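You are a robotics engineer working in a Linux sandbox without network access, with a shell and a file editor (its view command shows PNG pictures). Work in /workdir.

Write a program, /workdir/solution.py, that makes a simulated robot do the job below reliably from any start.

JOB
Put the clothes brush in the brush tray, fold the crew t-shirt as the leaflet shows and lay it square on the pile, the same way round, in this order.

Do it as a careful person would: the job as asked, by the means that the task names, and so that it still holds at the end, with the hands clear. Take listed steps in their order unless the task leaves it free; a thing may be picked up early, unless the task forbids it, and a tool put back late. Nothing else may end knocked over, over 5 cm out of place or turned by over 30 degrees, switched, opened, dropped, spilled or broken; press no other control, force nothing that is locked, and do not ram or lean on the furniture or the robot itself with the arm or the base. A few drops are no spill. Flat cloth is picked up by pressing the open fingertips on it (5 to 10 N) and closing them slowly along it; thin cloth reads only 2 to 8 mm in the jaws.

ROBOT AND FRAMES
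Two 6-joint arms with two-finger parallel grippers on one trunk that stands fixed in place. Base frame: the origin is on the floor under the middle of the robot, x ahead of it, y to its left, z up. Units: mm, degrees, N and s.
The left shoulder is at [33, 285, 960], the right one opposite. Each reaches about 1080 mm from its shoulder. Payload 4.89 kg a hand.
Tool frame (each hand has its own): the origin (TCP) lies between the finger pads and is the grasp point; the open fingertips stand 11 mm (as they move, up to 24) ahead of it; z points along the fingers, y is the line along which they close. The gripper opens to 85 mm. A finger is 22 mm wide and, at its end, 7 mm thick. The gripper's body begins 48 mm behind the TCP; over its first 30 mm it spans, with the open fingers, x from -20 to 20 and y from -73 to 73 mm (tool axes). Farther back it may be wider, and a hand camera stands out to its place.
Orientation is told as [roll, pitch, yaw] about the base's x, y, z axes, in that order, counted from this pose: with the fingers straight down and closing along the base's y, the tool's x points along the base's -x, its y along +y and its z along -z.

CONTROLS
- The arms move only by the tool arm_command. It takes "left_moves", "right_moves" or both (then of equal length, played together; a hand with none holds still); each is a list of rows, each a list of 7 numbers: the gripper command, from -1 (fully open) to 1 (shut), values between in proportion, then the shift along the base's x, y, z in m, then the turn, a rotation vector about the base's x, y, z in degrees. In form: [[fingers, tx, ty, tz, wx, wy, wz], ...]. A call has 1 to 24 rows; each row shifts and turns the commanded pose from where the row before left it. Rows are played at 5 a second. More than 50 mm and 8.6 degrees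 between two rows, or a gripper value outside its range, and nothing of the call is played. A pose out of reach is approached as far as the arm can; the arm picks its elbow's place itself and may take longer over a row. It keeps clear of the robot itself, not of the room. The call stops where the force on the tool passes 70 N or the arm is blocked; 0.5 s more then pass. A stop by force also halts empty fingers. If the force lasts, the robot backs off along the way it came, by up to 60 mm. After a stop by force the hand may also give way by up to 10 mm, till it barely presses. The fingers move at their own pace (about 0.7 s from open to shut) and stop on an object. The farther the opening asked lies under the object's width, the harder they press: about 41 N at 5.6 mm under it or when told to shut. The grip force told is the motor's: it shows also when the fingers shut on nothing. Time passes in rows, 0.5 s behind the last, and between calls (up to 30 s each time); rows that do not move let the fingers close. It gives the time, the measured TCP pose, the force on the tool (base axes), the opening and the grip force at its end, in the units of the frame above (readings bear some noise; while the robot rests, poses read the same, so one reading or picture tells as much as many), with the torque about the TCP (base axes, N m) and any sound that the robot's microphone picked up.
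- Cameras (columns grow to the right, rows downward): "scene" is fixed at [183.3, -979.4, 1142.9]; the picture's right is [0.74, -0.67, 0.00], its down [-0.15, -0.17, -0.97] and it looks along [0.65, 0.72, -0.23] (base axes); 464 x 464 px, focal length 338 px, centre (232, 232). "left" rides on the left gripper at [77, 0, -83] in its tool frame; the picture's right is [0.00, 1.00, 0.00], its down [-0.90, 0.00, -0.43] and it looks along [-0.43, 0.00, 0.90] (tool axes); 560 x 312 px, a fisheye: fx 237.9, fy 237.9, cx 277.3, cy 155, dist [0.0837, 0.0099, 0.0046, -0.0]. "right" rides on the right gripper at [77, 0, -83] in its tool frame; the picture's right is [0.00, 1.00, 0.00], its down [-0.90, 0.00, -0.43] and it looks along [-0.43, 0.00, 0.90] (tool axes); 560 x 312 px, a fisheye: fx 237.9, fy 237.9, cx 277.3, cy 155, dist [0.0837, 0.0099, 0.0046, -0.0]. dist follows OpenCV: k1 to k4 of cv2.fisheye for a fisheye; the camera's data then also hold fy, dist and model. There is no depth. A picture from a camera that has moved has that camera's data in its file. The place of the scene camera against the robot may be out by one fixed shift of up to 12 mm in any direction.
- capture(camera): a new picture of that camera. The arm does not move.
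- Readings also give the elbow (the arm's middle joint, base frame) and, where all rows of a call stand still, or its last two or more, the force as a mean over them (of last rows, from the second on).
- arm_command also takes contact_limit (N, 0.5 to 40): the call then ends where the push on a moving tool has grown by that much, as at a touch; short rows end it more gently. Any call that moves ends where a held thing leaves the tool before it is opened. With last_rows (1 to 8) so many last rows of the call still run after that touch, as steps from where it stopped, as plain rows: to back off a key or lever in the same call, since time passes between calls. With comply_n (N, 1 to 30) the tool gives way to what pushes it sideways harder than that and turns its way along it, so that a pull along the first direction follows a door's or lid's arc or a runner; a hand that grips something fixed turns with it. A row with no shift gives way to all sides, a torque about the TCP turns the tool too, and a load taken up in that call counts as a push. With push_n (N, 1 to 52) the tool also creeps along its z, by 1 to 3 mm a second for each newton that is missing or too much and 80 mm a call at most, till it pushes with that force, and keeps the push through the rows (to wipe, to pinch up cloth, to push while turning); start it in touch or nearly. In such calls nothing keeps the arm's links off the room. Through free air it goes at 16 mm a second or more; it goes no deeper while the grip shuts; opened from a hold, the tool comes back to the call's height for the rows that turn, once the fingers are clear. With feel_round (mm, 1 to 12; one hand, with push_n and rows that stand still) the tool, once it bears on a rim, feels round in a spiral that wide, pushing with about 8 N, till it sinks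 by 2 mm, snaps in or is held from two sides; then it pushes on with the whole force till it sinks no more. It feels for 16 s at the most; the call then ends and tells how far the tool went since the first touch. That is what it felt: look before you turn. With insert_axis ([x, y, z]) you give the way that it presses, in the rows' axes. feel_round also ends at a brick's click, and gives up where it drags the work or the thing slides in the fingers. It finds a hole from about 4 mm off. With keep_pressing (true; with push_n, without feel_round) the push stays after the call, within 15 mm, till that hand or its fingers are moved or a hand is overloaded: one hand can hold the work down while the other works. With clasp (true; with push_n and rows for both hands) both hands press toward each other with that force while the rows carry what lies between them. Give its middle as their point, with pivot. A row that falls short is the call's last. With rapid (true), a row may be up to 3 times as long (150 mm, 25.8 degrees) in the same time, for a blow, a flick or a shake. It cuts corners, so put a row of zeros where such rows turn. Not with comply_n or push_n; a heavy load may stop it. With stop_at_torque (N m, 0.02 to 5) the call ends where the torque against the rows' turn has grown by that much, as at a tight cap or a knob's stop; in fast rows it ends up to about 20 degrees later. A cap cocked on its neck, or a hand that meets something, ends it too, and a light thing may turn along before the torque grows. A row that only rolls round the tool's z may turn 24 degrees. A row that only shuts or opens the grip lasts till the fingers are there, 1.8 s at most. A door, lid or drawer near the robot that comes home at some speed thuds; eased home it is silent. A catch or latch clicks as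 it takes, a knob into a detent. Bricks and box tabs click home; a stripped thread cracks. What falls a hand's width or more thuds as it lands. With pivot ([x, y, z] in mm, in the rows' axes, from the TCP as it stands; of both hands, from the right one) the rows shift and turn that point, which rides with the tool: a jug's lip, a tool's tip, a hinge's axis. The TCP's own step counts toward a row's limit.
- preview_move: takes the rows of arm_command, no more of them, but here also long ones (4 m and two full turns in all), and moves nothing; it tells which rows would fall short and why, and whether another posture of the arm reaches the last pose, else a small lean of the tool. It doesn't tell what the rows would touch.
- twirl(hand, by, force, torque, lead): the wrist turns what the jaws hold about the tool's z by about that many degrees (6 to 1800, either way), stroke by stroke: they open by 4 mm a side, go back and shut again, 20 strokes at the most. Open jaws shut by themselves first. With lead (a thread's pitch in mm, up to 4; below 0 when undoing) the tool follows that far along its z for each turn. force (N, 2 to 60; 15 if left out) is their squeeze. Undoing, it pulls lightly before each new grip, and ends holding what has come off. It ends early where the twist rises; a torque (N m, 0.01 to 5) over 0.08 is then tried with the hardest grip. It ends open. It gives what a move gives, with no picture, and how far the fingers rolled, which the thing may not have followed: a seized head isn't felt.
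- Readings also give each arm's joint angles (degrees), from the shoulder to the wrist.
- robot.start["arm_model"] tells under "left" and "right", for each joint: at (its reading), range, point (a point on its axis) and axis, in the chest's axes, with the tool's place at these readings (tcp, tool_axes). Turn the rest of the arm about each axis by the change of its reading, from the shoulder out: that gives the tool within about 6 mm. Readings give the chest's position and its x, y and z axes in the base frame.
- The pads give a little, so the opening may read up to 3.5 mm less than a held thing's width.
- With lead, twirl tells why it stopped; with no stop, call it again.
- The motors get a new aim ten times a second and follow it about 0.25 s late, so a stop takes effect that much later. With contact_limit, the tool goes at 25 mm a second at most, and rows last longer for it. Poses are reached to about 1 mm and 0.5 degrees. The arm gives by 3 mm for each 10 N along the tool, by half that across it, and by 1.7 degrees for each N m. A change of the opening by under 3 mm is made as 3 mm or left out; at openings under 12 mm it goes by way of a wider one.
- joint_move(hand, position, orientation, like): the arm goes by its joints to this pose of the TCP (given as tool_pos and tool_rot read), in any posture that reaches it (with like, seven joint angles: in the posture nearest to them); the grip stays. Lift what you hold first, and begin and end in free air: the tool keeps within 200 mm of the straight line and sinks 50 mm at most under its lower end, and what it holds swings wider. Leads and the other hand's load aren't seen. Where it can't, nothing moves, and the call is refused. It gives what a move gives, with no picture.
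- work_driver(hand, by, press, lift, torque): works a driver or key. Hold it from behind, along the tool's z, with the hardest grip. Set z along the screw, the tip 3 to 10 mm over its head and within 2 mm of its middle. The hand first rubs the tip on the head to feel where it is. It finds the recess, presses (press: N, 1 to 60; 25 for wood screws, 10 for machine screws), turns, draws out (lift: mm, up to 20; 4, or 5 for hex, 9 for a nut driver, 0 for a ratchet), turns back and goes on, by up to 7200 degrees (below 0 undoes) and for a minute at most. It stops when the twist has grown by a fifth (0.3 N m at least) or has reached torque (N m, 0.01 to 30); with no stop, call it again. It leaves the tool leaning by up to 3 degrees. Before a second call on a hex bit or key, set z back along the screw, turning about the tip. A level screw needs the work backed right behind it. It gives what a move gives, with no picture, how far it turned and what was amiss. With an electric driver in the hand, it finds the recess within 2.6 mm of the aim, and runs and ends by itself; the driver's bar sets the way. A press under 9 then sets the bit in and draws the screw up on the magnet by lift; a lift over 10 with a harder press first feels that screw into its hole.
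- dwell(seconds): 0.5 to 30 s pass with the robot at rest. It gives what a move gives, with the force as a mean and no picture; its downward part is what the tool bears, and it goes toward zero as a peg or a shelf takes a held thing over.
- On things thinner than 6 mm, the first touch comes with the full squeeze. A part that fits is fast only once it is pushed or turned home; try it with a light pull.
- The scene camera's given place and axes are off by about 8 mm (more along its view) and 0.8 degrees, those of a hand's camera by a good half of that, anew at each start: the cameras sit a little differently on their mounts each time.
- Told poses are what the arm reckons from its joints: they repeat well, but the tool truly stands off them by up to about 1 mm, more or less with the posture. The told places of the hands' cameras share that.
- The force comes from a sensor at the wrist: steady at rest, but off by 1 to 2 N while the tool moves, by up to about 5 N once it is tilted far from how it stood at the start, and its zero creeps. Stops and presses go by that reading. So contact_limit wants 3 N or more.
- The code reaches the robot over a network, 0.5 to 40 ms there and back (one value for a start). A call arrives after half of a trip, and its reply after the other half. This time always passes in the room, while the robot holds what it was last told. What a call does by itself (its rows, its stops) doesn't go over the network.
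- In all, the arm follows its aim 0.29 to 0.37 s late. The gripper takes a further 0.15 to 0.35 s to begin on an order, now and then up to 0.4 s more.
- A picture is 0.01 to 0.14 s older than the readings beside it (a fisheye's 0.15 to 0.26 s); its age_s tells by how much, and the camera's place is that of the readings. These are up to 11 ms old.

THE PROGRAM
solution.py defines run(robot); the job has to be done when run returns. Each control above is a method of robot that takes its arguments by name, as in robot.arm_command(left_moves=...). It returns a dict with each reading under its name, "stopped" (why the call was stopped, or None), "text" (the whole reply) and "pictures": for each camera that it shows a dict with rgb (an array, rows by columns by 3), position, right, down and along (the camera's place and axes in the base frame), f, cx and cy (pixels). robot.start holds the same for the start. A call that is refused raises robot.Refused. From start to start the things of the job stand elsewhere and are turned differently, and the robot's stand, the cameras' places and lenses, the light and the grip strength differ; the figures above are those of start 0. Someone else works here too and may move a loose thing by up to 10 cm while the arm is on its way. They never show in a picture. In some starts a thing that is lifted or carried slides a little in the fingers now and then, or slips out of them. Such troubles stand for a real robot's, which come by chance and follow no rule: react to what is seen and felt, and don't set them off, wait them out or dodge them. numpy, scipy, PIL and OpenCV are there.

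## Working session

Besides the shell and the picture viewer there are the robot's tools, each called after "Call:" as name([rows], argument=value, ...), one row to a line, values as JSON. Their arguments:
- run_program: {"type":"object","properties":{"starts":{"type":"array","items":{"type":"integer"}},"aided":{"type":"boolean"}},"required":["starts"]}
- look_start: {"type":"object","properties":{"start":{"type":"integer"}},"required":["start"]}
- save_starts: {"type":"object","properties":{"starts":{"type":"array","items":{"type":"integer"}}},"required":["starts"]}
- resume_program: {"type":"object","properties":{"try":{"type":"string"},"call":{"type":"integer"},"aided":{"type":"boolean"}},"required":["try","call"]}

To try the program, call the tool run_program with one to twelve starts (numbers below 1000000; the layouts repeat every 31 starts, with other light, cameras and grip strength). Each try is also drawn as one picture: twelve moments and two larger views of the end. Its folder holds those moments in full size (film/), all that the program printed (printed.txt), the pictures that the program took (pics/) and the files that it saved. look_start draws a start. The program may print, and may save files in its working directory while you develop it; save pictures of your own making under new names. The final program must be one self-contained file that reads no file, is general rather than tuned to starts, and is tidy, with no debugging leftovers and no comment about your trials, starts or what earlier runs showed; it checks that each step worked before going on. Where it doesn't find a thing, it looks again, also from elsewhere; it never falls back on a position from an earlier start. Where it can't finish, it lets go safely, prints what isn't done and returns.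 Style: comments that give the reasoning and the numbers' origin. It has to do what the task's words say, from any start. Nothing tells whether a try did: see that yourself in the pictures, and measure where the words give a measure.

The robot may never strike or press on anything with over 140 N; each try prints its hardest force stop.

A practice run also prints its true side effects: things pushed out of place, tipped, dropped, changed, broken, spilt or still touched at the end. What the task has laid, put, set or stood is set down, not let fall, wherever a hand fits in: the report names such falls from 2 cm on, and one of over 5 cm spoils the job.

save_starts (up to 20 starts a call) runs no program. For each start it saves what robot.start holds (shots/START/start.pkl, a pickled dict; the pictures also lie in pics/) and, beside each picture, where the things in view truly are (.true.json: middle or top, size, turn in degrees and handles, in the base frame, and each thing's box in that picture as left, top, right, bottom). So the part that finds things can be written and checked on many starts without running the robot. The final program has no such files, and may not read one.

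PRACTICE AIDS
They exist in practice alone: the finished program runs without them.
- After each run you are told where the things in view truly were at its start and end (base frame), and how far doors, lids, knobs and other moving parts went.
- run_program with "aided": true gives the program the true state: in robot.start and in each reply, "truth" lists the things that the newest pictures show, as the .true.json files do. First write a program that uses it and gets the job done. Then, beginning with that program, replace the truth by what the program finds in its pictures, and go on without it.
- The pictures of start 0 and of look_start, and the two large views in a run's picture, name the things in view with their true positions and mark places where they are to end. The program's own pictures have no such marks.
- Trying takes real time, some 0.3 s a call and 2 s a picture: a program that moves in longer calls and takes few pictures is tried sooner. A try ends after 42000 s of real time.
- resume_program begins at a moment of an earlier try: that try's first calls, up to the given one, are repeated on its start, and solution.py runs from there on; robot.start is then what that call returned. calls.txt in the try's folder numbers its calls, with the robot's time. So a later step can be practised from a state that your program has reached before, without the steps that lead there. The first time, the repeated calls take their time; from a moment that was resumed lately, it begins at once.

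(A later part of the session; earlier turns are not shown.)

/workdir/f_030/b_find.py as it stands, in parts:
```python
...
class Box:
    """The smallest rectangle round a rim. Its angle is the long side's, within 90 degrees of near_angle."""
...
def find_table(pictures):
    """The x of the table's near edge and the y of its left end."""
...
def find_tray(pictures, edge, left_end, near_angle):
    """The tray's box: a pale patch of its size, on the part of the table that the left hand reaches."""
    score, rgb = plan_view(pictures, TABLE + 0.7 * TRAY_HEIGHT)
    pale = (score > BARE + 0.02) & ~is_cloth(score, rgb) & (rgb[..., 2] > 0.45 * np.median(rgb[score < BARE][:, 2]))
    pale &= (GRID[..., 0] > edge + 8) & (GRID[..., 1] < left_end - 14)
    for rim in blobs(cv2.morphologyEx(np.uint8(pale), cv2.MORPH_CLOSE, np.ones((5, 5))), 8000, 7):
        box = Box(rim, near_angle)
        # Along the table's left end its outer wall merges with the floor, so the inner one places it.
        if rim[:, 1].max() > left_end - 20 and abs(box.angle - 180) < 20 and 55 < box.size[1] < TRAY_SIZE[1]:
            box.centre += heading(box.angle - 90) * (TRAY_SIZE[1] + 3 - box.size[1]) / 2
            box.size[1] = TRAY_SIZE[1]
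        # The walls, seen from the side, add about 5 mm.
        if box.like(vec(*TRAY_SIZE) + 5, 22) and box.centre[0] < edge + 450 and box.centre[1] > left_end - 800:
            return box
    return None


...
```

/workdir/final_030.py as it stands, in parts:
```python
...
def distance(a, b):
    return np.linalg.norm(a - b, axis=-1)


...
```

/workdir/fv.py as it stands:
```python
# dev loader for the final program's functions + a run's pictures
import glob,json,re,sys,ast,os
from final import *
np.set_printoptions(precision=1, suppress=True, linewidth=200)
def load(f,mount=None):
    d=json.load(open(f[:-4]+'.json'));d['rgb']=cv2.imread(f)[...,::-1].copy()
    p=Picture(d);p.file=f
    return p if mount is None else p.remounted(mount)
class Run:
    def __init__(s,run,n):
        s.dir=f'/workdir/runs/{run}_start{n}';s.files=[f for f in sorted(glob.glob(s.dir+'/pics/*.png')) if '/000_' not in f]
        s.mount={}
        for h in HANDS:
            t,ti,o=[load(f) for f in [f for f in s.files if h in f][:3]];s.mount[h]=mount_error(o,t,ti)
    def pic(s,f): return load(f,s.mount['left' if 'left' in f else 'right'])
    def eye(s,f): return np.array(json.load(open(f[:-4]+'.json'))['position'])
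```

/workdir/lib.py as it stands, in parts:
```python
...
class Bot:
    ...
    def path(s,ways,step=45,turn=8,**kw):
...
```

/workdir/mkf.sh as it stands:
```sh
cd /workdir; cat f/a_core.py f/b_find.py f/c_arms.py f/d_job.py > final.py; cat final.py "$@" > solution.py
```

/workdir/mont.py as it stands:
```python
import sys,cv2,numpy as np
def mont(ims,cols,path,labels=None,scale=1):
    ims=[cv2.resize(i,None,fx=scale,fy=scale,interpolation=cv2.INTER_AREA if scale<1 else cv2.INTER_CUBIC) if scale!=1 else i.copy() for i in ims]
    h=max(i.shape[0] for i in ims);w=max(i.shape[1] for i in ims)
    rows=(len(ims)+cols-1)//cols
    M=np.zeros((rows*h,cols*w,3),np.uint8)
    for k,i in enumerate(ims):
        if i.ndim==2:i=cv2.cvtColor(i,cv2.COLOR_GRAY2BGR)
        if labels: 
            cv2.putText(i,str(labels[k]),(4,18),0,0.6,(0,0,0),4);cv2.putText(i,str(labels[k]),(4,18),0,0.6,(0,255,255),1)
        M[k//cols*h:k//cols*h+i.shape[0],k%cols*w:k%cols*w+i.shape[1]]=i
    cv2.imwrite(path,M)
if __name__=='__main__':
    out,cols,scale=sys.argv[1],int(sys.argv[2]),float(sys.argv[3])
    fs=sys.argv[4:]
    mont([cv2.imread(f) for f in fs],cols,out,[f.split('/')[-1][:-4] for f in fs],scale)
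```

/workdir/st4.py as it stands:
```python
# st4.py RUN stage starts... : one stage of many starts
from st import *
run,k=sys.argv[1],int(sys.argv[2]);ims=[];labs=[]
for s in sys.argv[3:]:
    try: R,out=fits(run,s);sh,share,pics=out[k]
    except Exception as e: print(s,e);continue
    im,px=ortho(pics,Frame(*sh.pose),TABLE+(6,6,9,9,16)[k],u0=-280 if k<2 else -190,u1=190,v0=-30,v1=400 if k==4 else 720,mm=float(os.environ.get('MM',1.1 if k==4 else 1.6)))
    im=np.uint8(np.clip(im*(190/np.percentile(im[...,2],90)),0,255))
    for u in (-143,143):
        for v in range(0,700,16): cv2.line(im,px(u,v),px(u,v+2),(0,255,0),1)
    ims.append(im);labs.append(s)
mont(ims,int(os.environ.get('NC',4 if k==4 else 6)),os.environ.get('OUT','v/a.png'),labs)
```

View /workdir/v/a.png

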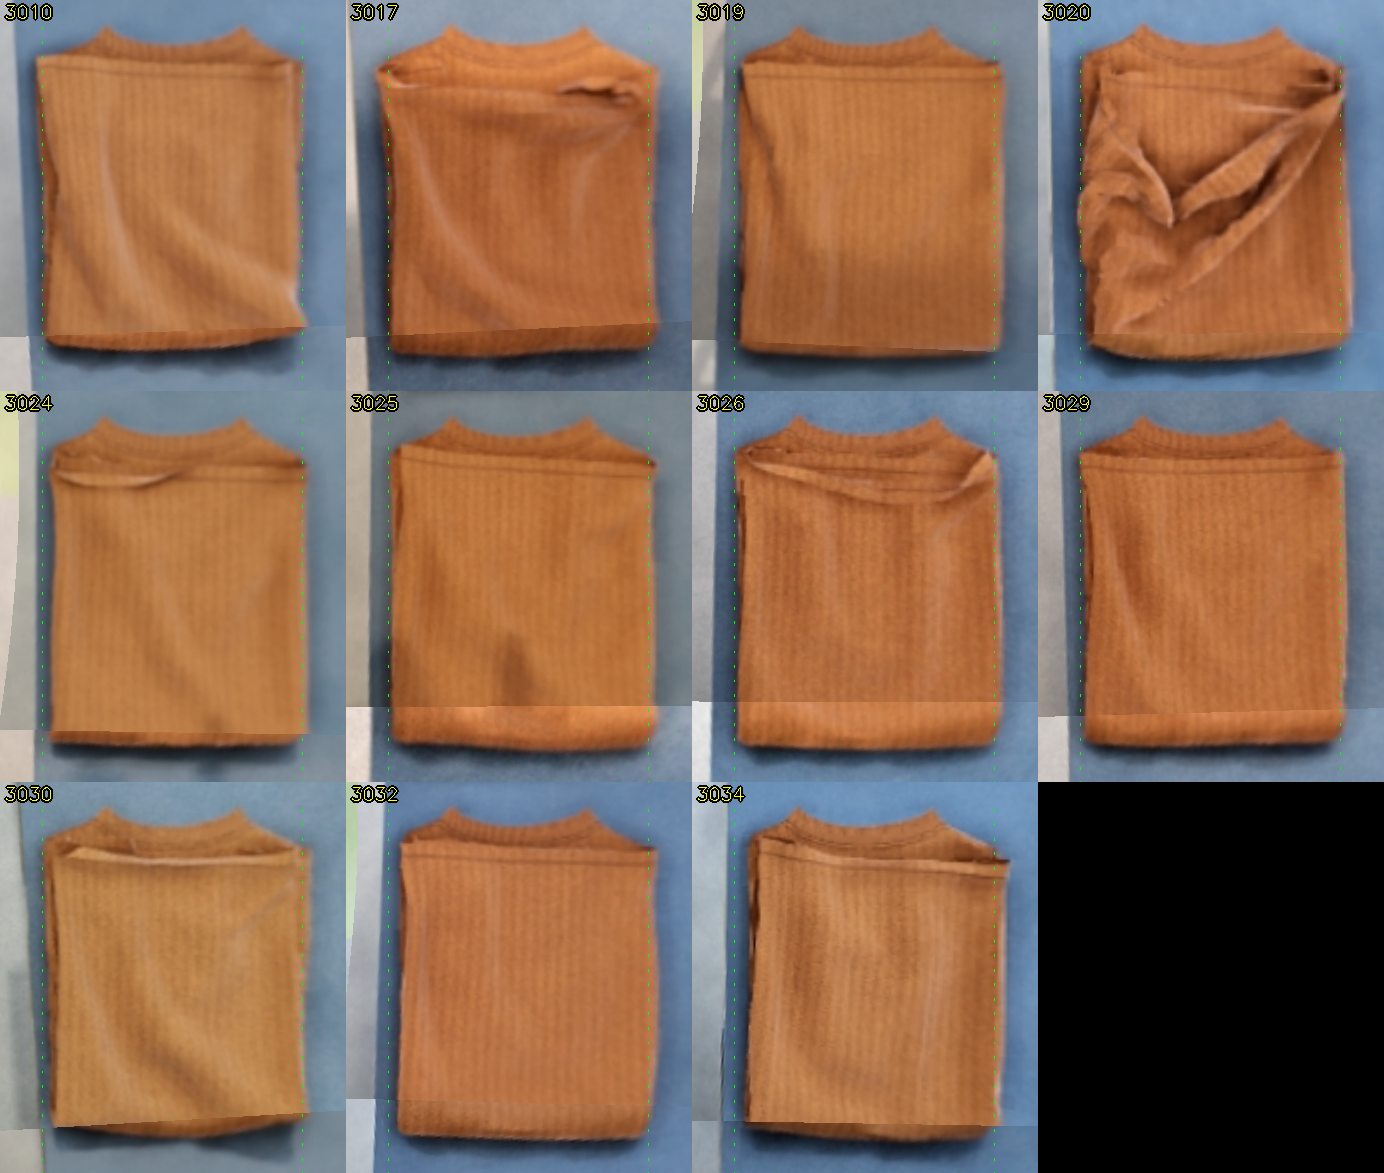

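View /workdir/v/b.png

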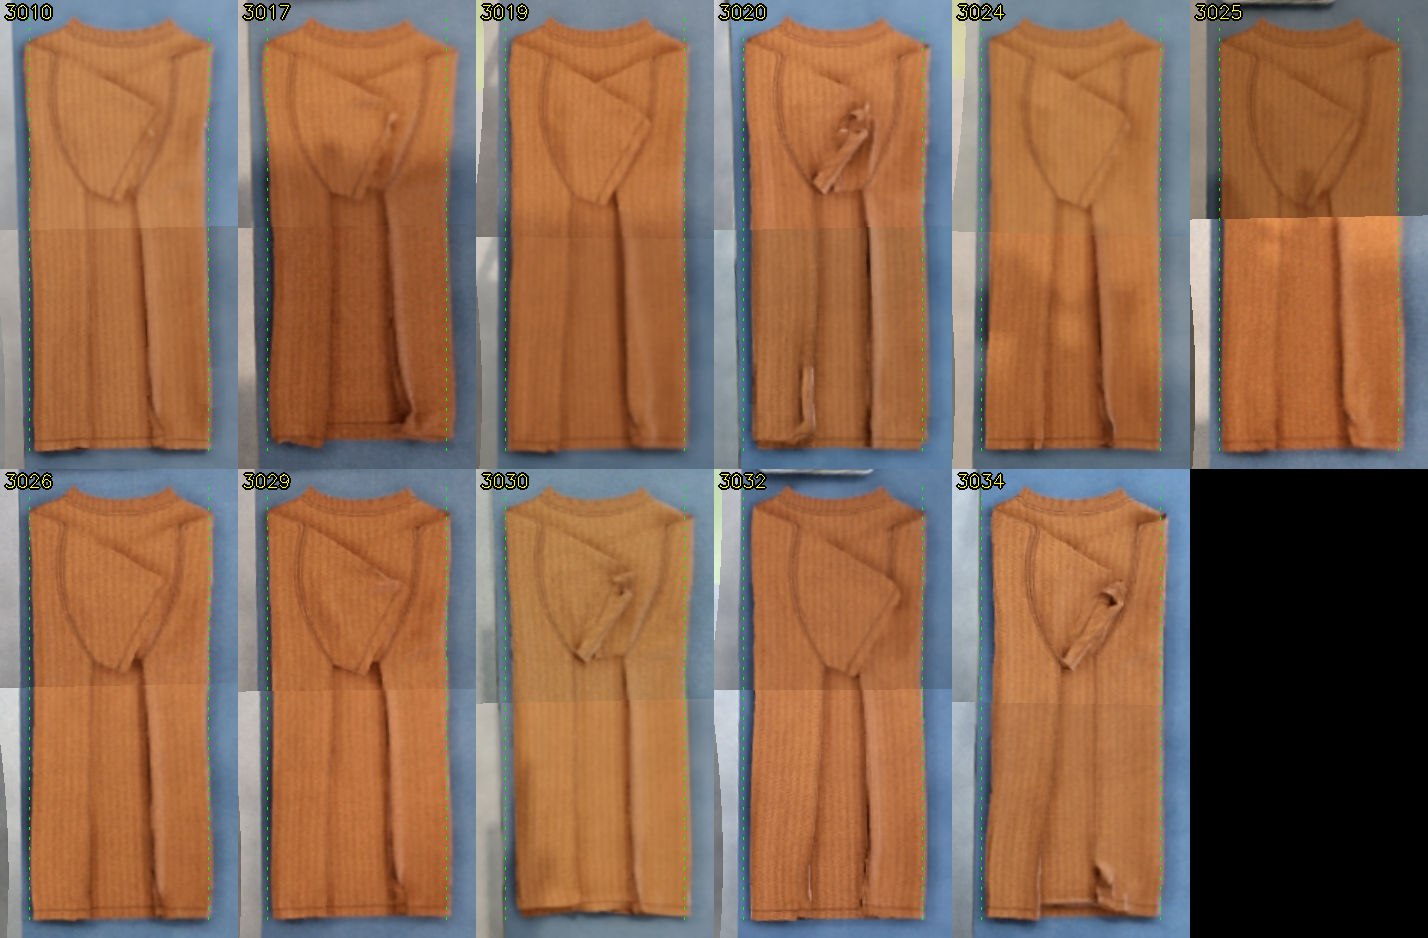

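```bash
cd /workdir && (OUT=v/a.png MM=1.6 NC=6 python st4.py 027 4 2018 2020 2021 2022 2024 2026 2028 2032 2035 2040 2042 2043 & OUT=v/b.png MM=1.6 NC=6 python st4.py 028 4 2232 2267 2295 2331 2358 2400 2433 2456 2507 2534 2552; wait); python - <<'E'
import cv2,numpy as np
cv2.imwrite('v/a.png',np.vstack([cv2.imread('v/a.png'),cv2.imread('v/b.png')]))
E
grep -i -E "pinch|gap" runs/028_start2400/log.txt | grep -v truth | cut -c1-200 | head -20; echo; grep -i -E "pinch|gap" runs/026_start1500/log.txt | grep -v truth| cut -c1-200 | head -30
```

```text
pinched 98.6 [4.2, 2.3]
pinched 181.3 [3.4, 2.7]
pinched 215.7 [3.0, 2.3]
pinched 248.4 [2.3, 3.0]
pinched 294.9 [6.8, 6.5]

brush grip t=23.2 real=102 l:[ 561.1  560.6 1080. ] F[0.4, -0.2, 0.0] gap 85.1/0.1 r:[ 832.6 -390.4  788. ] F[-0.3, 0.0, 1.0] gap 41.6/40.7 
brush down t=27.0 real=119 l:[ 560.9  560.8 1080. ] F[-0.1, -0.2, -0.1] gap 85.1/0.1 r:[ 708.2 -206.3  778.5] F[-0.7, 0.8, 0.3] gap 0.0/33.0 
brush grip t=43.4 real=177 l:[ 560.9  560.5 1079.3] F[0.1, -0.7, 0.1] gap 85.1/0.2 r:[ 832.1 -388.2  788. ] F[0.6, 0.3, 2.2] gap 41.9/40.2 
brush down t=49.9 real=206 l:[ 560.9  560.5 1079.3] F[-0.1, -0.1, 0.2] gap 85.1/0.0 r:[ 708.5 -206.5  749.1] F[-0.4, -0.3, 0.6] gap 41.9/40.4 stopped in row 12 (right hand): the force on the tool chan
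brush grip t=68.7 real=270 l:[ 705.9 -208.   750.1] F[0.3, 0.0, 0.0] gap 41.9/40.7 r:[ 560.  -620.3 1079.5] F[0.0, -0.1, 0.1] gap 85.1/0.1 
brush down t=80.5 real=321 l:[720.4 424.8 754.3] F[-0.1, 0.0, 1.2] gap 41.9/40.2 r:[ 559.9 -620.4 1079.5] F[-0.6, -0.2, -0.7] gap 85.1/0.1 stopped in row 11 (left hand): the force on the tool changed 
tray grip t=92.2 real=359 l:[734.7 520.3 749.8] F[0.3, -0.1, 1.1] gap 2.9/36.1 r:[ 559.9 -620.5 1079.5] F[0.2, 0.7, -0.6] gap 85.1/0.1 
  press t=115.5 real=540 l:[816.2 453.  741.2] F[0.5, -0.3, 1.1] gap 40.9/1.0 r:[940.6  14.9 768.1] F[-1.0, -0.5, 1.3] gap 40.3/0.1 
  press t=116.3 real=608 l:[816.2 453.1 740.8] F[-0.2, -0.3, 5.0] gap 40.9/0.3 r:[940.4  15.1 767.7] F[-1.2, 0.0, 1.6] gap 40.3/0.2 
  shut t=117.9 real=720 l:[817.4 452.7 742.9] F[1.4, -1.3, 6.0] gap 3.2/40.3 r:[940.1  14.9 768.8] F[-0.5, 0.1, 1.0] gap 2.9/41.1 
  pinched t=119.0 real=785 l:[816.9 453.  753.4] F[0.4, -0.3, -0.9] gap 3.2/40.6 r:[940.4  14.9 783.4] F[0.0, -0.4, 1.7] gap 2.9/40.6 
up t=123.7 real=1002 l:[ 601.8  314.8 1312.5] F[0.6, -0.2, -1.5] gap 2.9/40.7 r:[ 601.2 -131.2 1179. ] F[-0.4, -0.1, -0.7] gap 2.9/41.0 
hang t=125.6 real=1071 l:[ 452.1  360.1 1313. ] F[0.8, -1.0, -1.4] gap 2.9/40.8 r:[ 451.1 -150.1 1179.3] F[-0.1, 2.4, 0.2] gap 2.9/40.5 
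edge t=130.2 real=1253 l:[776.2 359.7 782.1] F[-0.8, -0.9, 0.4] gap 2.9/40.7 r:[ 640.9 -150.5  781.4] F[-0.4, 2.0, 0.0] gap 2.9/40.7 
far t=132.9 real=1378 l:[1091.4  360.5  759.5] F[0.3, -2.2, -1.5] gap 2.9/41.1 r:[ 957.4 -150.5  759.3] F[-0.2, 1.6, 0.8] gap 2.9/40.9 
  before letting go t=132.9 real=1378 l:[1091.4  360.5  759.5] F[0.3, -2.2, -1.5] gap 2.9/41.1 r:[ 957.4 -150.5  759.3] F[-0.2, 1.6, 0.8] gap 2.9/40.9 
  measured t=138.7 real=1622 l:[1091.1  361.3  759.7] F[0.7, -1.9, -2.2] gap 2.9/40.8 r:[ 712.8   79.4 1158.4] F[-0.8, -0.4, 1.6] gap 84.8/0.1 
  press t=144.1 real=1831 l:[1091.1  360.4  759.7] F[0.5, -1.6, -1.6] gap 2.9/41.0 r:[ 999.9 -154.9  747.2] F[0.5, -1.6, 2.7] gap 40.0/0.0 
  press t=144.9 real=1864 l:[1091.1  360.4  759.7] F[0.6, -1.9, -1.6] gap 2.9/41.0 r:[1000.3 -155.1  746.8] F[0.3, -1.4, 6.0] gap 40.0/0.6 
  shut t=146.4 real=1935 l:[1091.1  360.4  759.7] F[0.7, -1.8, -1.7] gap 2.9/40.6 r:[ 999.5 -154.8  747.6] F[1.3, -0.2, 3.9] gap 2.0/40.5 
  pinched t=147.4 real=1984 l:[1091.2  360.4  759.5] F[0.5, -1.7, -1.7] gap 2.9/41.3 r:[ 998.9 -154.7  759.4] F[-0.2, -0.1, 0.0] gap 2.0/40.7 
  before letting go t=151.0 real=2141 l:[696.6 350.3 764.7] F[1.2, -0.9, -1.2] gap 2.9/40.9 r:[ 836.5 -150.9  764.4] F[-0.4, 0.1, 0.5] gap 2.0/40.3 
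  measured t=157.9 real=2231 l:[ 689.8  432.2 1194.9] F[0.5, -0.5, -0.8] gap 85.1/0.0 r:[ 689.6 -107.3 1194.5] F[0.3, 0.1, 0.5] gap 85.1/0.0 
  press t=162.8 real=2260 l:[819.4 396.9 749.5] F[1.3, -1.3, 1.2] gap 30.1/0.5 r:[ 883.7 -136.2  748.4] F[-1.2, -1.0, 6.6] gap 30.1/0.9 
  press t=163.7 real=2284 l:[819.5 396.9 749.2] F[0.9, -1.4, 2.2] gap 30.1/0.5 r:[ 883.7 -136.3  748.6] F[-1.0, -1.0, 4.3] gap 29.5/0.2 
  slid t=166.5 real=2424 l:[1074.8  411.5  749.3] F[-0.8, -1.5, 2.8] gap 30.1/0.6 r:[ 995.6 -119.1  748.6] F[-1.4, -0.7, 4.6] gap 29.5/0.0 
  measured t=171.0 real=2472 l:[ 690.8  463.5 1194.4] F[0.8, -0.3, -0.6] gap 85.1/0.1 r:[ 688.9  -60.3 1194.3] F[-0.5, 0.7, 0.6] gap 84.8/0.0 
  press t=176.6 real=2506 l:[641.5 441.3 741.5] F[-0.2, 0.0, 4.7] gap 40.9/0.7 r:[654.8 -82.3 740.9] F[0.5, -0.7, 4.2] gap 40.3/0.9 
  press t=177.5 real=2536 l:[641.5 441.3 741.5] F[0.0, 0.2, 4.9] gap 40.9/0.5 r:[654.8 -82.3 740.8] F[-0.3, -0.6, 5.8] gap 40.3/0.6 
  shut t=179.0 real=2615 l:[642.  440.9 743. ] F[1.5, 0.2, 4.3] gap 4.0/11.9 r:[656.2 -82.3 743.4] F[0.8, -0.3, 8.8] gap 3.2/40.3 
```

View /workdir/v/a.png

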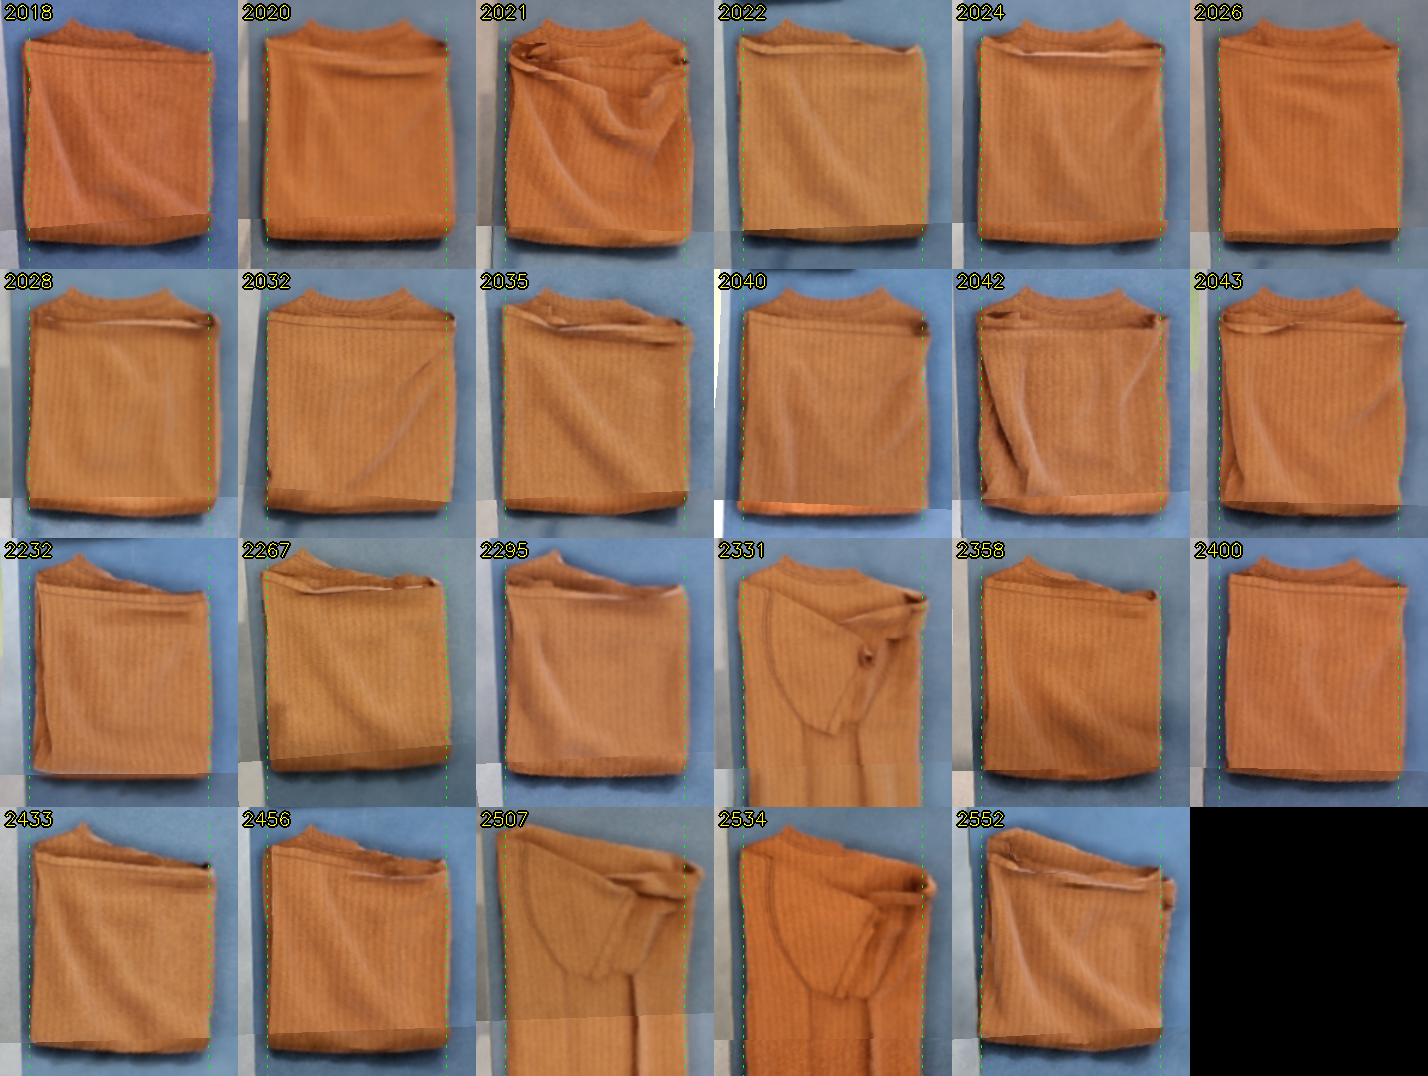

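```bash
cd /workdir && cat > hem.py <<'E'
from fv import *
from mont import mont
ims=[];labs=[]
for a in sys.argv[1:]:
    run,s=a.split(':');d=f'runs/{run}_start{s}'
    fs=[f for f in sorted(glob.glob(d+'/pics/*.png')) if '/000_' not in f and 'scene' not in f]
    z=[json.load(open(f[:-4]+'.json'))['position'][2] for f in fs]
    k=[i for i in range(len(fs)-3) if 'left' in fs[i] and z[i]<870 and z[i+1]<870 and 1050<z[i+2]<1130][0]
    for j in (k+1,k,k+3):
        ims.append(cv2.resize(cv2.imread(fs[j]),None,fx=.85,fy=.85,interpolation=cv2.INTER_AREA));labs.append(f'{s} {os.path.basename(fs[j])}')
mont(ims,3,'v/a.png',labs)
E
python hem.py 030:3020 027:2021 030:3017 027:2042 030:3029
```

```text
(no output)
```

View /workdir/v/a.png

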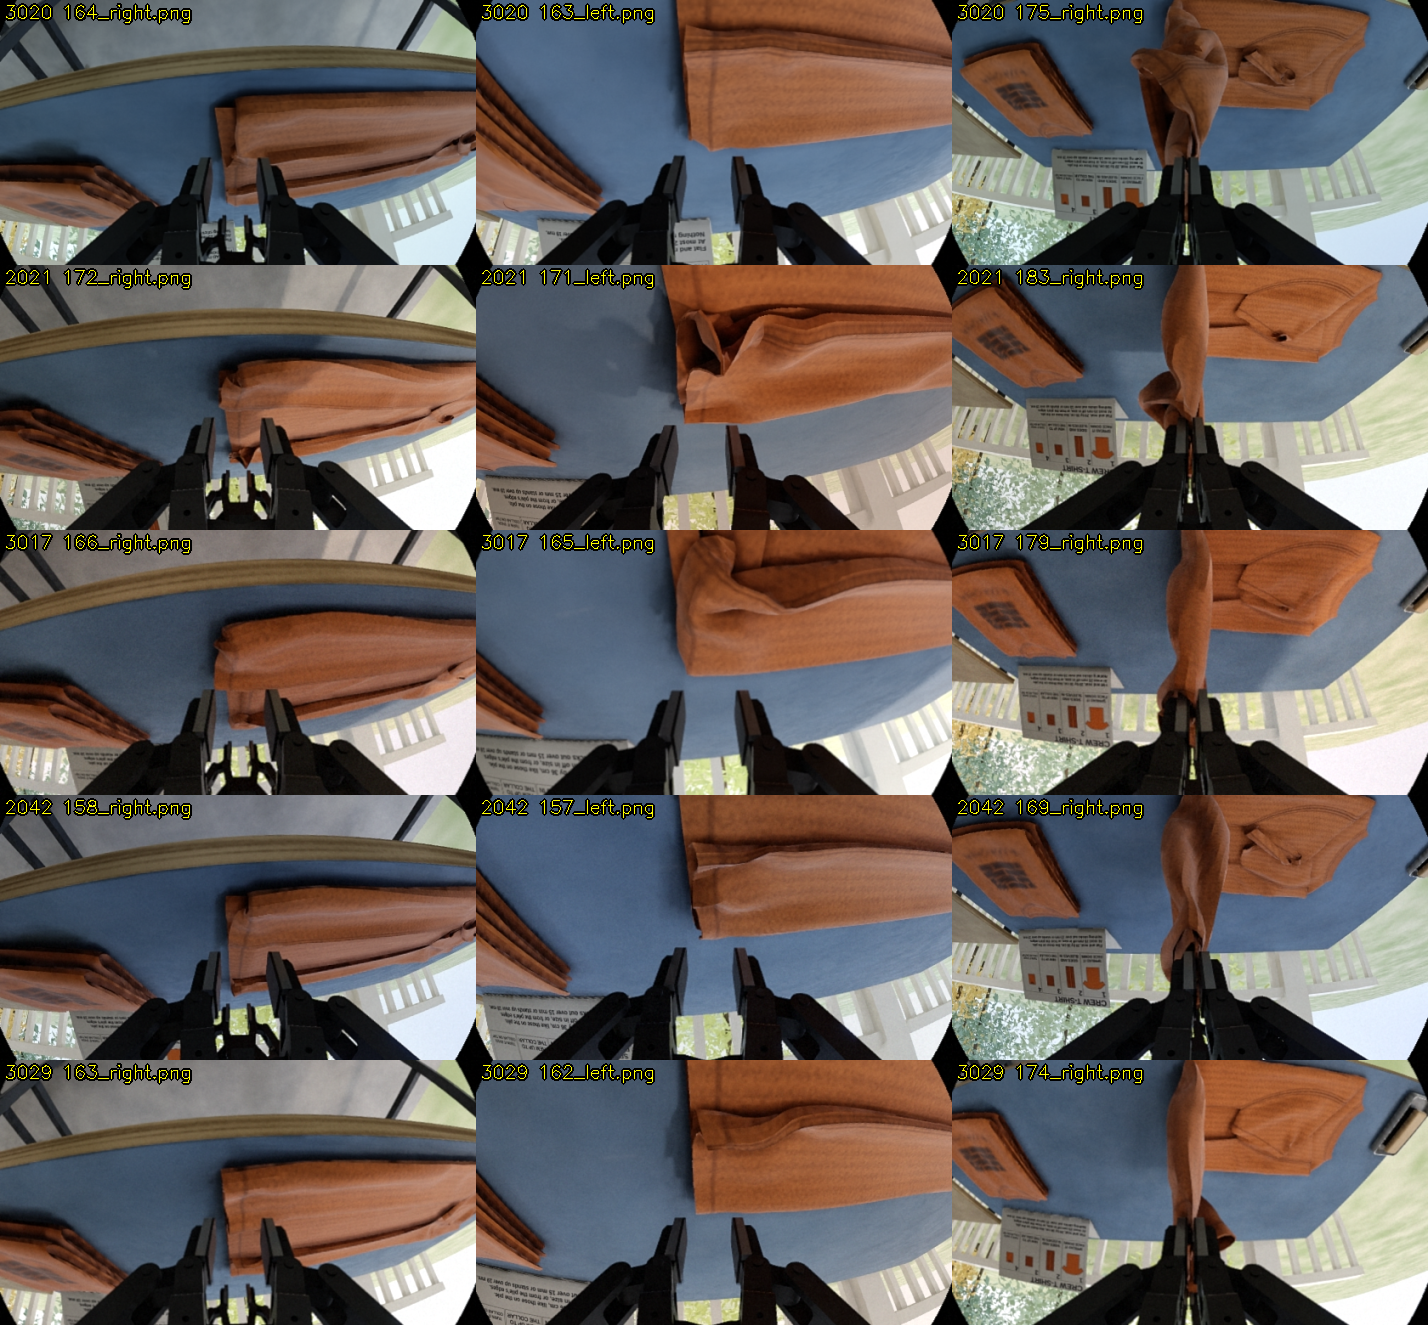

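```bash
cd /workdir && cat > sc.py <<'E'
from fv import *
from mont import mont
ims=[];labs=[]
for s in sys.argv[2:]:
    d=f'runs/{sys.argv[1]}_start{s}';fs=[f for f in sorted(glob.glob(d+'/pics/*_scene.png')) if '/000_' not in f]
    l=[l for l in open(d+'/log.txt') if 'halfway' in l][0];t=np.array(re.findall(r'[-\d.]+',l.split('[')[1].split(']')[0]),float)+(-134-90,-512,-20)
    for f in fs[1:2]:
        j=json.load(open(f[:-4]+'.json'));q=(t-j['position'])@np.transpose([j['right'],j['down'],j['along']]);c=np.int32([j['cx'],j['cy']]+j['f']*q[:2]/q[2])
        r=int(j['f']*190/q[2]);im=cv2.copyMakeBorder(cv2.imread(f),200,200,200,200,0)[200+c[1]-r:200+c[1]+r,200+c[0]-r:200+c[0]+r]
        ims.append(cv2.resize(im,(360,360),interpolation=cv2.INTER_CUBIC));labs.append(f'{s} L{int(s)%31}')
mont(ims,4,'v/b.png',labs)
E
python sc.py 029 2604 2639 2667 2730 2805 2828 2954 2703 2772 2879 2906 2924
```

```text
(no output)
```

View /workdir/v/b.png

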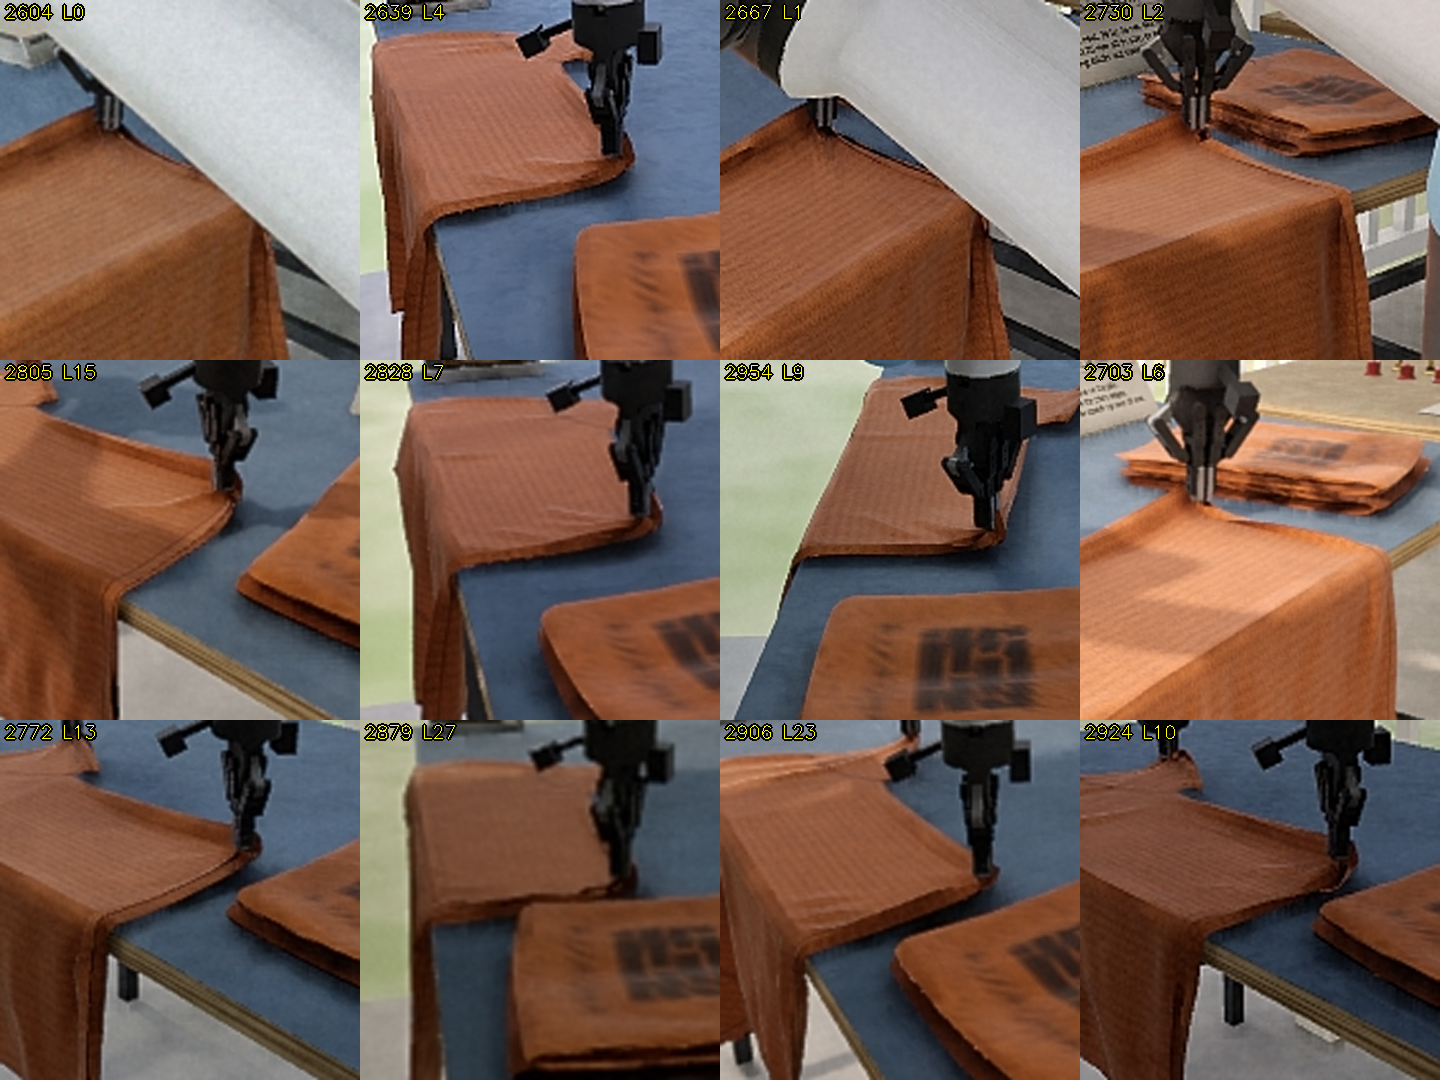

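```bash
cd /workdir && python - <<'E'
p='/workdir/f/b_find.py';s=open(p).read()
a="""        box = Box(rim, near_angle)
        # Along"""
b="""        # Black bristles against a wall cut a notch into the patch, which its hull closes.
        box = Box(cv2.convexHull(rim), near_angle)
        # Along"""
assert s.count(a)==1;open(p,'w').write(s.replace(a,b))
E
sh mkf.sh; cat > ttray.py <<'E'
from fv import *
import final_030 as old
from multiprocessing import Pool
def one(d):
    run,s=d[5:].split('_start');R=Run(run,s);fs=[f for f in R.files if 'scene' not in f]
    edge,le=find_table([R.pic(f) for f in fs[4:6]]);out=[];n=0
    for f in fs[4:]:
        if R.eye(f)[2]<1000: continue
        P=R.pic(f)
        for ang in (90,180):
            a,b=old.find_tray([P],edge,le,ang),find_tray([P],edge,le,ang);n+=b is not None
            if (a is None)!=(b is None) or a and distance(a.centre,b.centre)>.5:
                out.append(f'{d[5:]} {os.path.basename(f)} {ang} eye {R.eye(f).round()} old {a and a.centre} new {b and (b.centre,b.size,round(b.angle),round(b.filled,2))}')
    return n,out
if __name__=='__main__':
    with Pool(6) as p: res=p.map(one,sorted(glob.glob('runs/030_*')+glob.glob('runs/027_*')))
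    print(sum(n for n,_ in res))
    for _,o in res:
        for l in o:
            if ' 90 eye' in l: print(l)
E
time python ttray.py
```

```text
1149
027_start2018 118_left.png 90 eye [ 597.  436. 1291.] old None new (array([710., 691.]), array([186.,  88.]), 0, 0.97)
027_start2018 129_left.png 90 eye [ 597.  476. 1291.] old None new (array([711., 691.]), array([184.,  88.]), 0, 0.98)
027_start2018 143_left.png 90 eye [ 596.  481. 1291.] old None new (array([711., 691.]), array([188.,  88.]), 0, 0.98)
027_start2018 153_left.png 90 eye [ 596.  497. 1292.] old None new (array([712., 691.]), array([186.,  88.]), 0, 0.89)
027_start2018 178_left.png 90 eye [ 596.  436. 1292.] old None new (array([712., 691.]), array([186.,  88.]), 0, 0.98)
027_start2020 074_left.png 90 eye [ 601.  379. 1287.] old None new (array([712., 685.]), array([186.,  92.]), 0, 0.95)
027_start2020 080_left.png 90 eye [ 601.  380. 1288.] old None new (array([713., 686.]), array([188.,  90.]), 0, 0.96)
027_start2020 119_left.png 90 eye [ 601.  437. 1287.] old None new (array([712., 686.]), array([186.,  90.]), 0, 0.95)
027_start2020 145_left.png 90 eye [ 599.  470. 1287.] old None new (array([712., 687.]), array([186.,  88.]), 0, 0.97)
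027_start2020 155_right.png 90 eye [ 600.  -43. 1289.] old None new (array([722., 683.]), array([198.,  96.]), 0, 0.94)
027_start2020 177_left.png 90 eye [ 599.  444. 1287.] old None new (array([711., 687.]), array([188.,  88.]), 0, 0.97)
027_start2021 090_left.png 90 eye [ 598.  379. 1290.] old None new (array([762., 736.]), array([190.,  90.]), 0, 0.86)
027_start2021 095_left.png 90 eye [ 599.  379. 1290.] old None new (array([762., 737.]), array([190.,  88.]), 0, 0.87)
027_start2021 132_left.png 90 eye [ 598.  463. 1289.] old None new (array([763., 738.]), array([188.,  86.]), 0, 0.86)
027_start2021 133_right.png 90 eye [ 599.  -75. 1290.] old None new (array([765., 735.]), array([192.,  92.]), 0, 0.94)
027_start2021 144_left.png 90 eye [ 598.  488. 1290.] old None new (array([762., 738.]), array([190.,  86.]), 0, 0.87)
027_start2021 158_left.png 90 eye [ 597.  485. 1288.] old None new (array([762., 738.]), array([190.,  86.]), 0, 0.86)
027_start2021 159_right.png 90 eye [ 598.  -42. 1290.] old None new (array([765., 736.]), array([192.,  90.]), 0, 0.96)
027_start2021 167_left.png 90 eye [ 596.  544. 1288.] old None new (array([763., 738.]), array([188.,  86.]), 0, 0.89)
027_start2021 168_right.png 90 eye [ 597.   -1. 1290.] old None new (array([765., 735.]), array([192.,  92.]), 0, 0.96)
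027_start2021 190_left.png 90 eye [ 596.  420. 1288.] old None new (array([761., 737.]), array([188.,  88.]), 0, 0.86)
027_start2021 191_right.png 90 eye [ 598. -121. 1287.] old None new (array([765., 734.]), array([204.,  94.]), 0, 0.92)
027_start2022 074_left.png 90 eye [ 598.  379. 1290.] old None new (array([709., 589.]), array([184.,  84.]), 0, 0.98)
027_start2022 075_right.png 90 eye [ 599. -297. 1290.] old None new (array([712., 588.]), array([186.,  86.]), 0, 0.86)
027_start2022 079_left.png 90 eye [ 599.  379. 1290.] old None new (array([710., 589.]), array([186.,  84.]), 0, 0.97)
027_start2022 080_right.png 90 eye [ 600. -297. 1290.] old None new (array([713., 587.]), array([184.,  88.]), 0, 0.86)
027_start2022 119_left.png 90 eye [ 599.  411. 1289.] old None new (array([710., 589.]), array([186.,  84.]), 0, 0.97)
027_start2024 076_left.png 90 eye [ 599.  381. 1290.] old None new (array([712., 641.]), array([186.,  84.]), 0, 0.98)
027_start2026 133_left.png 90 eye [ 599.  503. 1290.] old None new (array([714.2, 782.8]), array([190.6,  95. ]), 179, 0.95)
027_start2026 145_left.png 90 eye [ 599.  532. 1289.] old None new (array([715., 779.]), array([192.,  88.]), 0, 0.95)
027_start2026 159_left.png 90 eye [ 598.  534. 1289.] old None new (array([714.3, 782.8]), array([190.7,  95. ]), 179, 0.95)
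027_start2026 169_left.png 90 eye [ 598.  498. 1289.] old None new (array([715.8, 782.2]), array([191.4,  95. ]), 179, 0.96)
027_start2026 195_right.png 90 eye [ 601. -104. 1290.] old None new (array([719., 773.]), array([188., 100.]), 0, 0.81)
027_start2028 078_left.png 90 eye [ 601.  382. 1290.] old None new (array([764., 742.]), array([186.,  86.]), 0, 0.98)
027_start2028 119_left.png 90 eye [ 601.  441. 1288.] old None new (array([765., 742.]), array([188.,  86.]), 0, 0.97)
027_start2028 132_left.png 90 eye [ 601.  472. 1288.] old None new (array([764., 743.]), array([186.,  84.]), 0, 0.98)
027_start2028 147_left.png 90 eye [ 601.  474. 1288.] old None new (array([764. , 748.9]), array([186.9,  95. ]), 179, 0.97)
027_start2032 072_left.png 90 eye [ 599.  378. 1290.] old None new (array([716., 732.]), array([186.,  90.]), 0, 0.95)
027_start2032 078_left.png 90 eye [ 599.  378. 1290.] old None new (array([716., 733.]), array([186.,  92.]), 0, 0.85)
027_start2032 118_left.png 90 eye [ 600.  432. 1289.] old None new (array([716., 735.]), array([186.,  92.]), 0, 0.9)
027_start2032 129_left.png 90 eye [ 599.  466. 1289.] old None new (array([716., 736.]), array([186.,  90.]), 0, 0.92)
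027_start2032 144_left.png 90 eye [ 600.  468. 1288.] old None new (array([718., 735.]), array([186.,  92.]), 0, 0.91)
027_start2032 145_right.png 90 eye [ 598.  -56. 1290.] old None new (array([717., 733.]), array([192.,  96.]), 0, 0.96)
027_start2032 155_left.png 90 eye [ 600.  496. 1289.] old None new (array([717., 736.]), array([184.,  90.]), 0, 0.96)
027_start2032 178_left.png 90 eye [ 600.  439. 1290.] old None new (array([716., 736.]), array([186.,  90.]), 0, 0.91)
027_start2032 179_right.png 90 eye [ 599.  -98. 1290.] old None new (array([718., 732.]), array([198.,  98.]), 0, 0.93)
027_start2035 024_right.png 90 eye [ 756. -434. 1026.] old None new (array([970.9, 215.5]), array([174.6,  97.6]), 117, 0.82)
027_start2035 071_left.png 90 eye [ 600.  382. 1290.] old None new (array([714., 646.]), array([186.,  86.]), 0, 0.98)
027_start2035 077_left.png 90 eye [ 600.  381. 1290.] old None new (array([714., 646.]), array([186.,  86.]), 0, 0.97)
027_start2042 078_left.png 90 eye [ 598.  380. 1290.] old None new (array([763., 739.]), array([188.,  88.]), 0, 0.97)
027_start2042 117_left.png 90 eye [ 598.  440. 1289.] old None new (array([763., 740.]), array([184.,  86.]), 0, 0.87)
027_start2042 129_left.png 90 eye [ 599.  471. 1290.] old None new (array([762., 740.]), array([186.,  86.]), 0, 0.86)
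027_start2042 144_left.png 90 eye [ 597.  471. 1290.] old None new (array([763., 740.]), array([188.,  86.]), 0, 0.98)
027_start2042 176_left.png 90 eye [ 598.  408. 1291.] old None new (array([762., 739.]), array([182.,  88.]), 0, 0.97)
027_start2043 072_left.png 90 eye [ 600.  381. 1290.] old None new (array([712., 640.]), array([186.,  86.]), 0, 0.97)
027_start2043 078_left.png 90 eye [ 600.  381. 1290.] old None new (array([712., 641.]), array([186.,  84.]), 0, 0.94)
027_start2043 117_left.png 90 eye [ 599.  433. 1289.] old None new (array([713., 641.]), array([184.,  84.]), 0, 0.97)
027_start2043 144_left.png 90 eye [ 598.  469. 1288.] old None new (array([712., 641.]), array([186.,  84.]), 0, 0.97)
027_start2043 177_left.png 90 eye [ 600.  438. 1289.] old None new (array([713., 641.]), array([184.,  84.]), 0, 0.98)
030_start3010 024_right.png 90 eye [ 774. -390. 1027.] old None new (array([978.1, 235.9]), array([187.8,  92.2]), 119, 0.78)
030_start3010 041_right.png 90 eye [ 773. -390. 1027.] old None new (array([975.6, 239.8]), array([198.9,  93.7]), 118, 0.77)
030_start3010 091_left.png 90 eye [ 600.  380. 1291.] old None new (array([708., 690.]), array([186.,  86.]), 0, 0.91)
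030_start3010 096_left.png 90 eye [ 600.  380. 1291.] old None new (array([709., 691.]), array([184.,  84.]), 0, 0.9)
030_start3010 140_left.png 90 eye [ 598.  435. 1290.] old None new (array([708., 692.]), array([182.,  82.]), 0, 0.97)
030_start3010 153_left.png 90 eye [ 598.  471. 1289.] old None new (array([709., 691.]), array([184.,  84.]), 0, 0.96)
030_start3010 200_left.png 90 eye [ 598.  438. 1290.] old None new (array([708., 692.]), array([186.,  82.]), 0, 0.88)
030_start3015 024_right.png 90 eye [ 730. -317. 1025.] old None new (array([928.3, 430.2]), array([183.7,  96.6]), 122, 0.79)
030_start3015 058_left.png 90 eye [ 688.  407. 1061.] old None new (array([688.7, 406.6]), array([186.4, 100.5]), 89, 0.98)
030_start3015 061_left.png 90 eye [ 600.  379. 1291.] old None new (array([689.5, 406.5]), array([186. , 101.3]), 88, 0.98)
030_start3015 064_left.png 90 eye [ 600.  520. 1291.] old None new (array([689.5, 406.2]), array([185.4, 102.7]), 89, 0.98)
030_start3015 065_right.png 90 eye [ 600. -480. 1290.] old None new (array([694., 400.]), array([198., 110.]), 90, 0.82)
030_start3015 067_left.png 90 eye [ 549.  279. 1292.] old None new (array([688.8, 407.1]), array([187.5, 103.3]), 89, 0.97)
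030_start3019 073_left.png 90 eye [ 601.  382. 1290.] old None new (array([717. , 694.8]), array([185.,  95.]), 179, 0.97)
030_start3020 024_right.png 90 eye [ 836. -364. 1027.] old None new (array([1007.3,  326.5]), array([200.7,  98.9]), 118, 0.8)
030_start3020 134_left.png 90 eye [ 596.  485. 1290.] old None new (array([761., 745.]), array([184.,  80.]), 0, 0.98)
030_start3020 149_left.png 90 eye [ 597.  484. 1289.] old None new (array([762., 745.]), array([186.,  80.]), 0, 0.99)
030_start3020 182_left.png 90 eye [ 598.  411. 1289.] old None new (array([762., 744.]), array([186.,  82.]), 0, 0.97)
030_start3024 121_left.png 90 eye [ 600.  438. 1289.] old None new (array([713., 739.]), array([188.,  88.]), 0, 0.96)
030_start3024 158_left.png 90 eye [ 600.  495. 1289.] old None new (array([712.2, 743.5]), array([186.7,  95. ]), 179, 0.96)
030_start3024 180_left.png 90 eye [ 600.  446. 1289.] old None new (array([712.1, 739.3]), array([187. ,  89.5]), 1, 0.96)
030_start3026 071_left.png 90 eye [ 600.  380. 1290.] old None new (array([712., 642.]), array([186.,  86.]), 0, 0.85)
030_start3026 077_left.png 90 eye [ 599.  380. 1290.] old None new (array([712., 643.]), array([186.,  84.]), 0, 0.94)
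030_start3026 121_left.png 90 eye [ 598.  433. 1290.] old None new (array([713., 643.]), array([188.,  84.]), 0, 0.88)
030_start3029 072_left.png 90 eye [ 599.  381. 1289.] old None new (array([712., 644.]), array([186.,  86.]), 0, 0.98)
030_start3029 078_left.png 90 eye [ 599.  382. 1289.] old None new (array([712., 644.]), array([186.,  86.]), 0, 0.98)
030_start3029 120_left.png 90 eye [ 598.  440. 1288.] old None new (array([712., 645.]), array([186.,  84.]), 0, 0.99)
030_start3029 181_left.png 90 eye [ 598.  440. 1288.] old None new (array([712., 645.]), array([186.,  84.]), 0, 0.99)
030_start3030 123_left.png 90 eye [ 597.  488. 1290.] old None new (array([760., 789.]), array([186.,  84.]), 0, 0.94)
030_start3030 135_left.png 90 eye [ 598.  518. 1290.] old None new (array([760., 789.]), array([186.,  84.]), 0, 0.95)
030_start3030 149_left.png 90 eye [ 598.  523. 1289.] old None new (array([760., 790.]), array([186.,  82.]), 0, 0.96)
030_start3030 159_left.png 90 eye [ 598.  548. 1289.] old None new (array([760., 789.]), array([186.,  84.]), 0, 0.95)
030_start3030 182_left.png 90 eye [ 597.  409. 1290.] old None new (array([759., 788.]), array([184.,  86.]), 0, 0.94)
030_start3034 137_left.png 90 eye [ 600.  442. 1289.] old None new (array([764., 740.]), array([182.,  86.]), 0, 0.99)
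030_start3034 148_left.png 90 eye [ 600.  469. 1289.] old None new (array([764., 740.]), array([186.,  86.]), 0, 0.97)
030_start3034 149_right.png 90 eye [ 597.  -60. 1291.] old None new (array([768., 737.]), array([202.,  92.]), 0, 0.94)
030_start3034 163_left.png 90 eye [ 600.  466. 1288.] old None new (array([766., 740.]), array([186.,  86.]), 0, 0.98)
real	3m41.371s
user	6m7.781s
sys	1m6.221s
```

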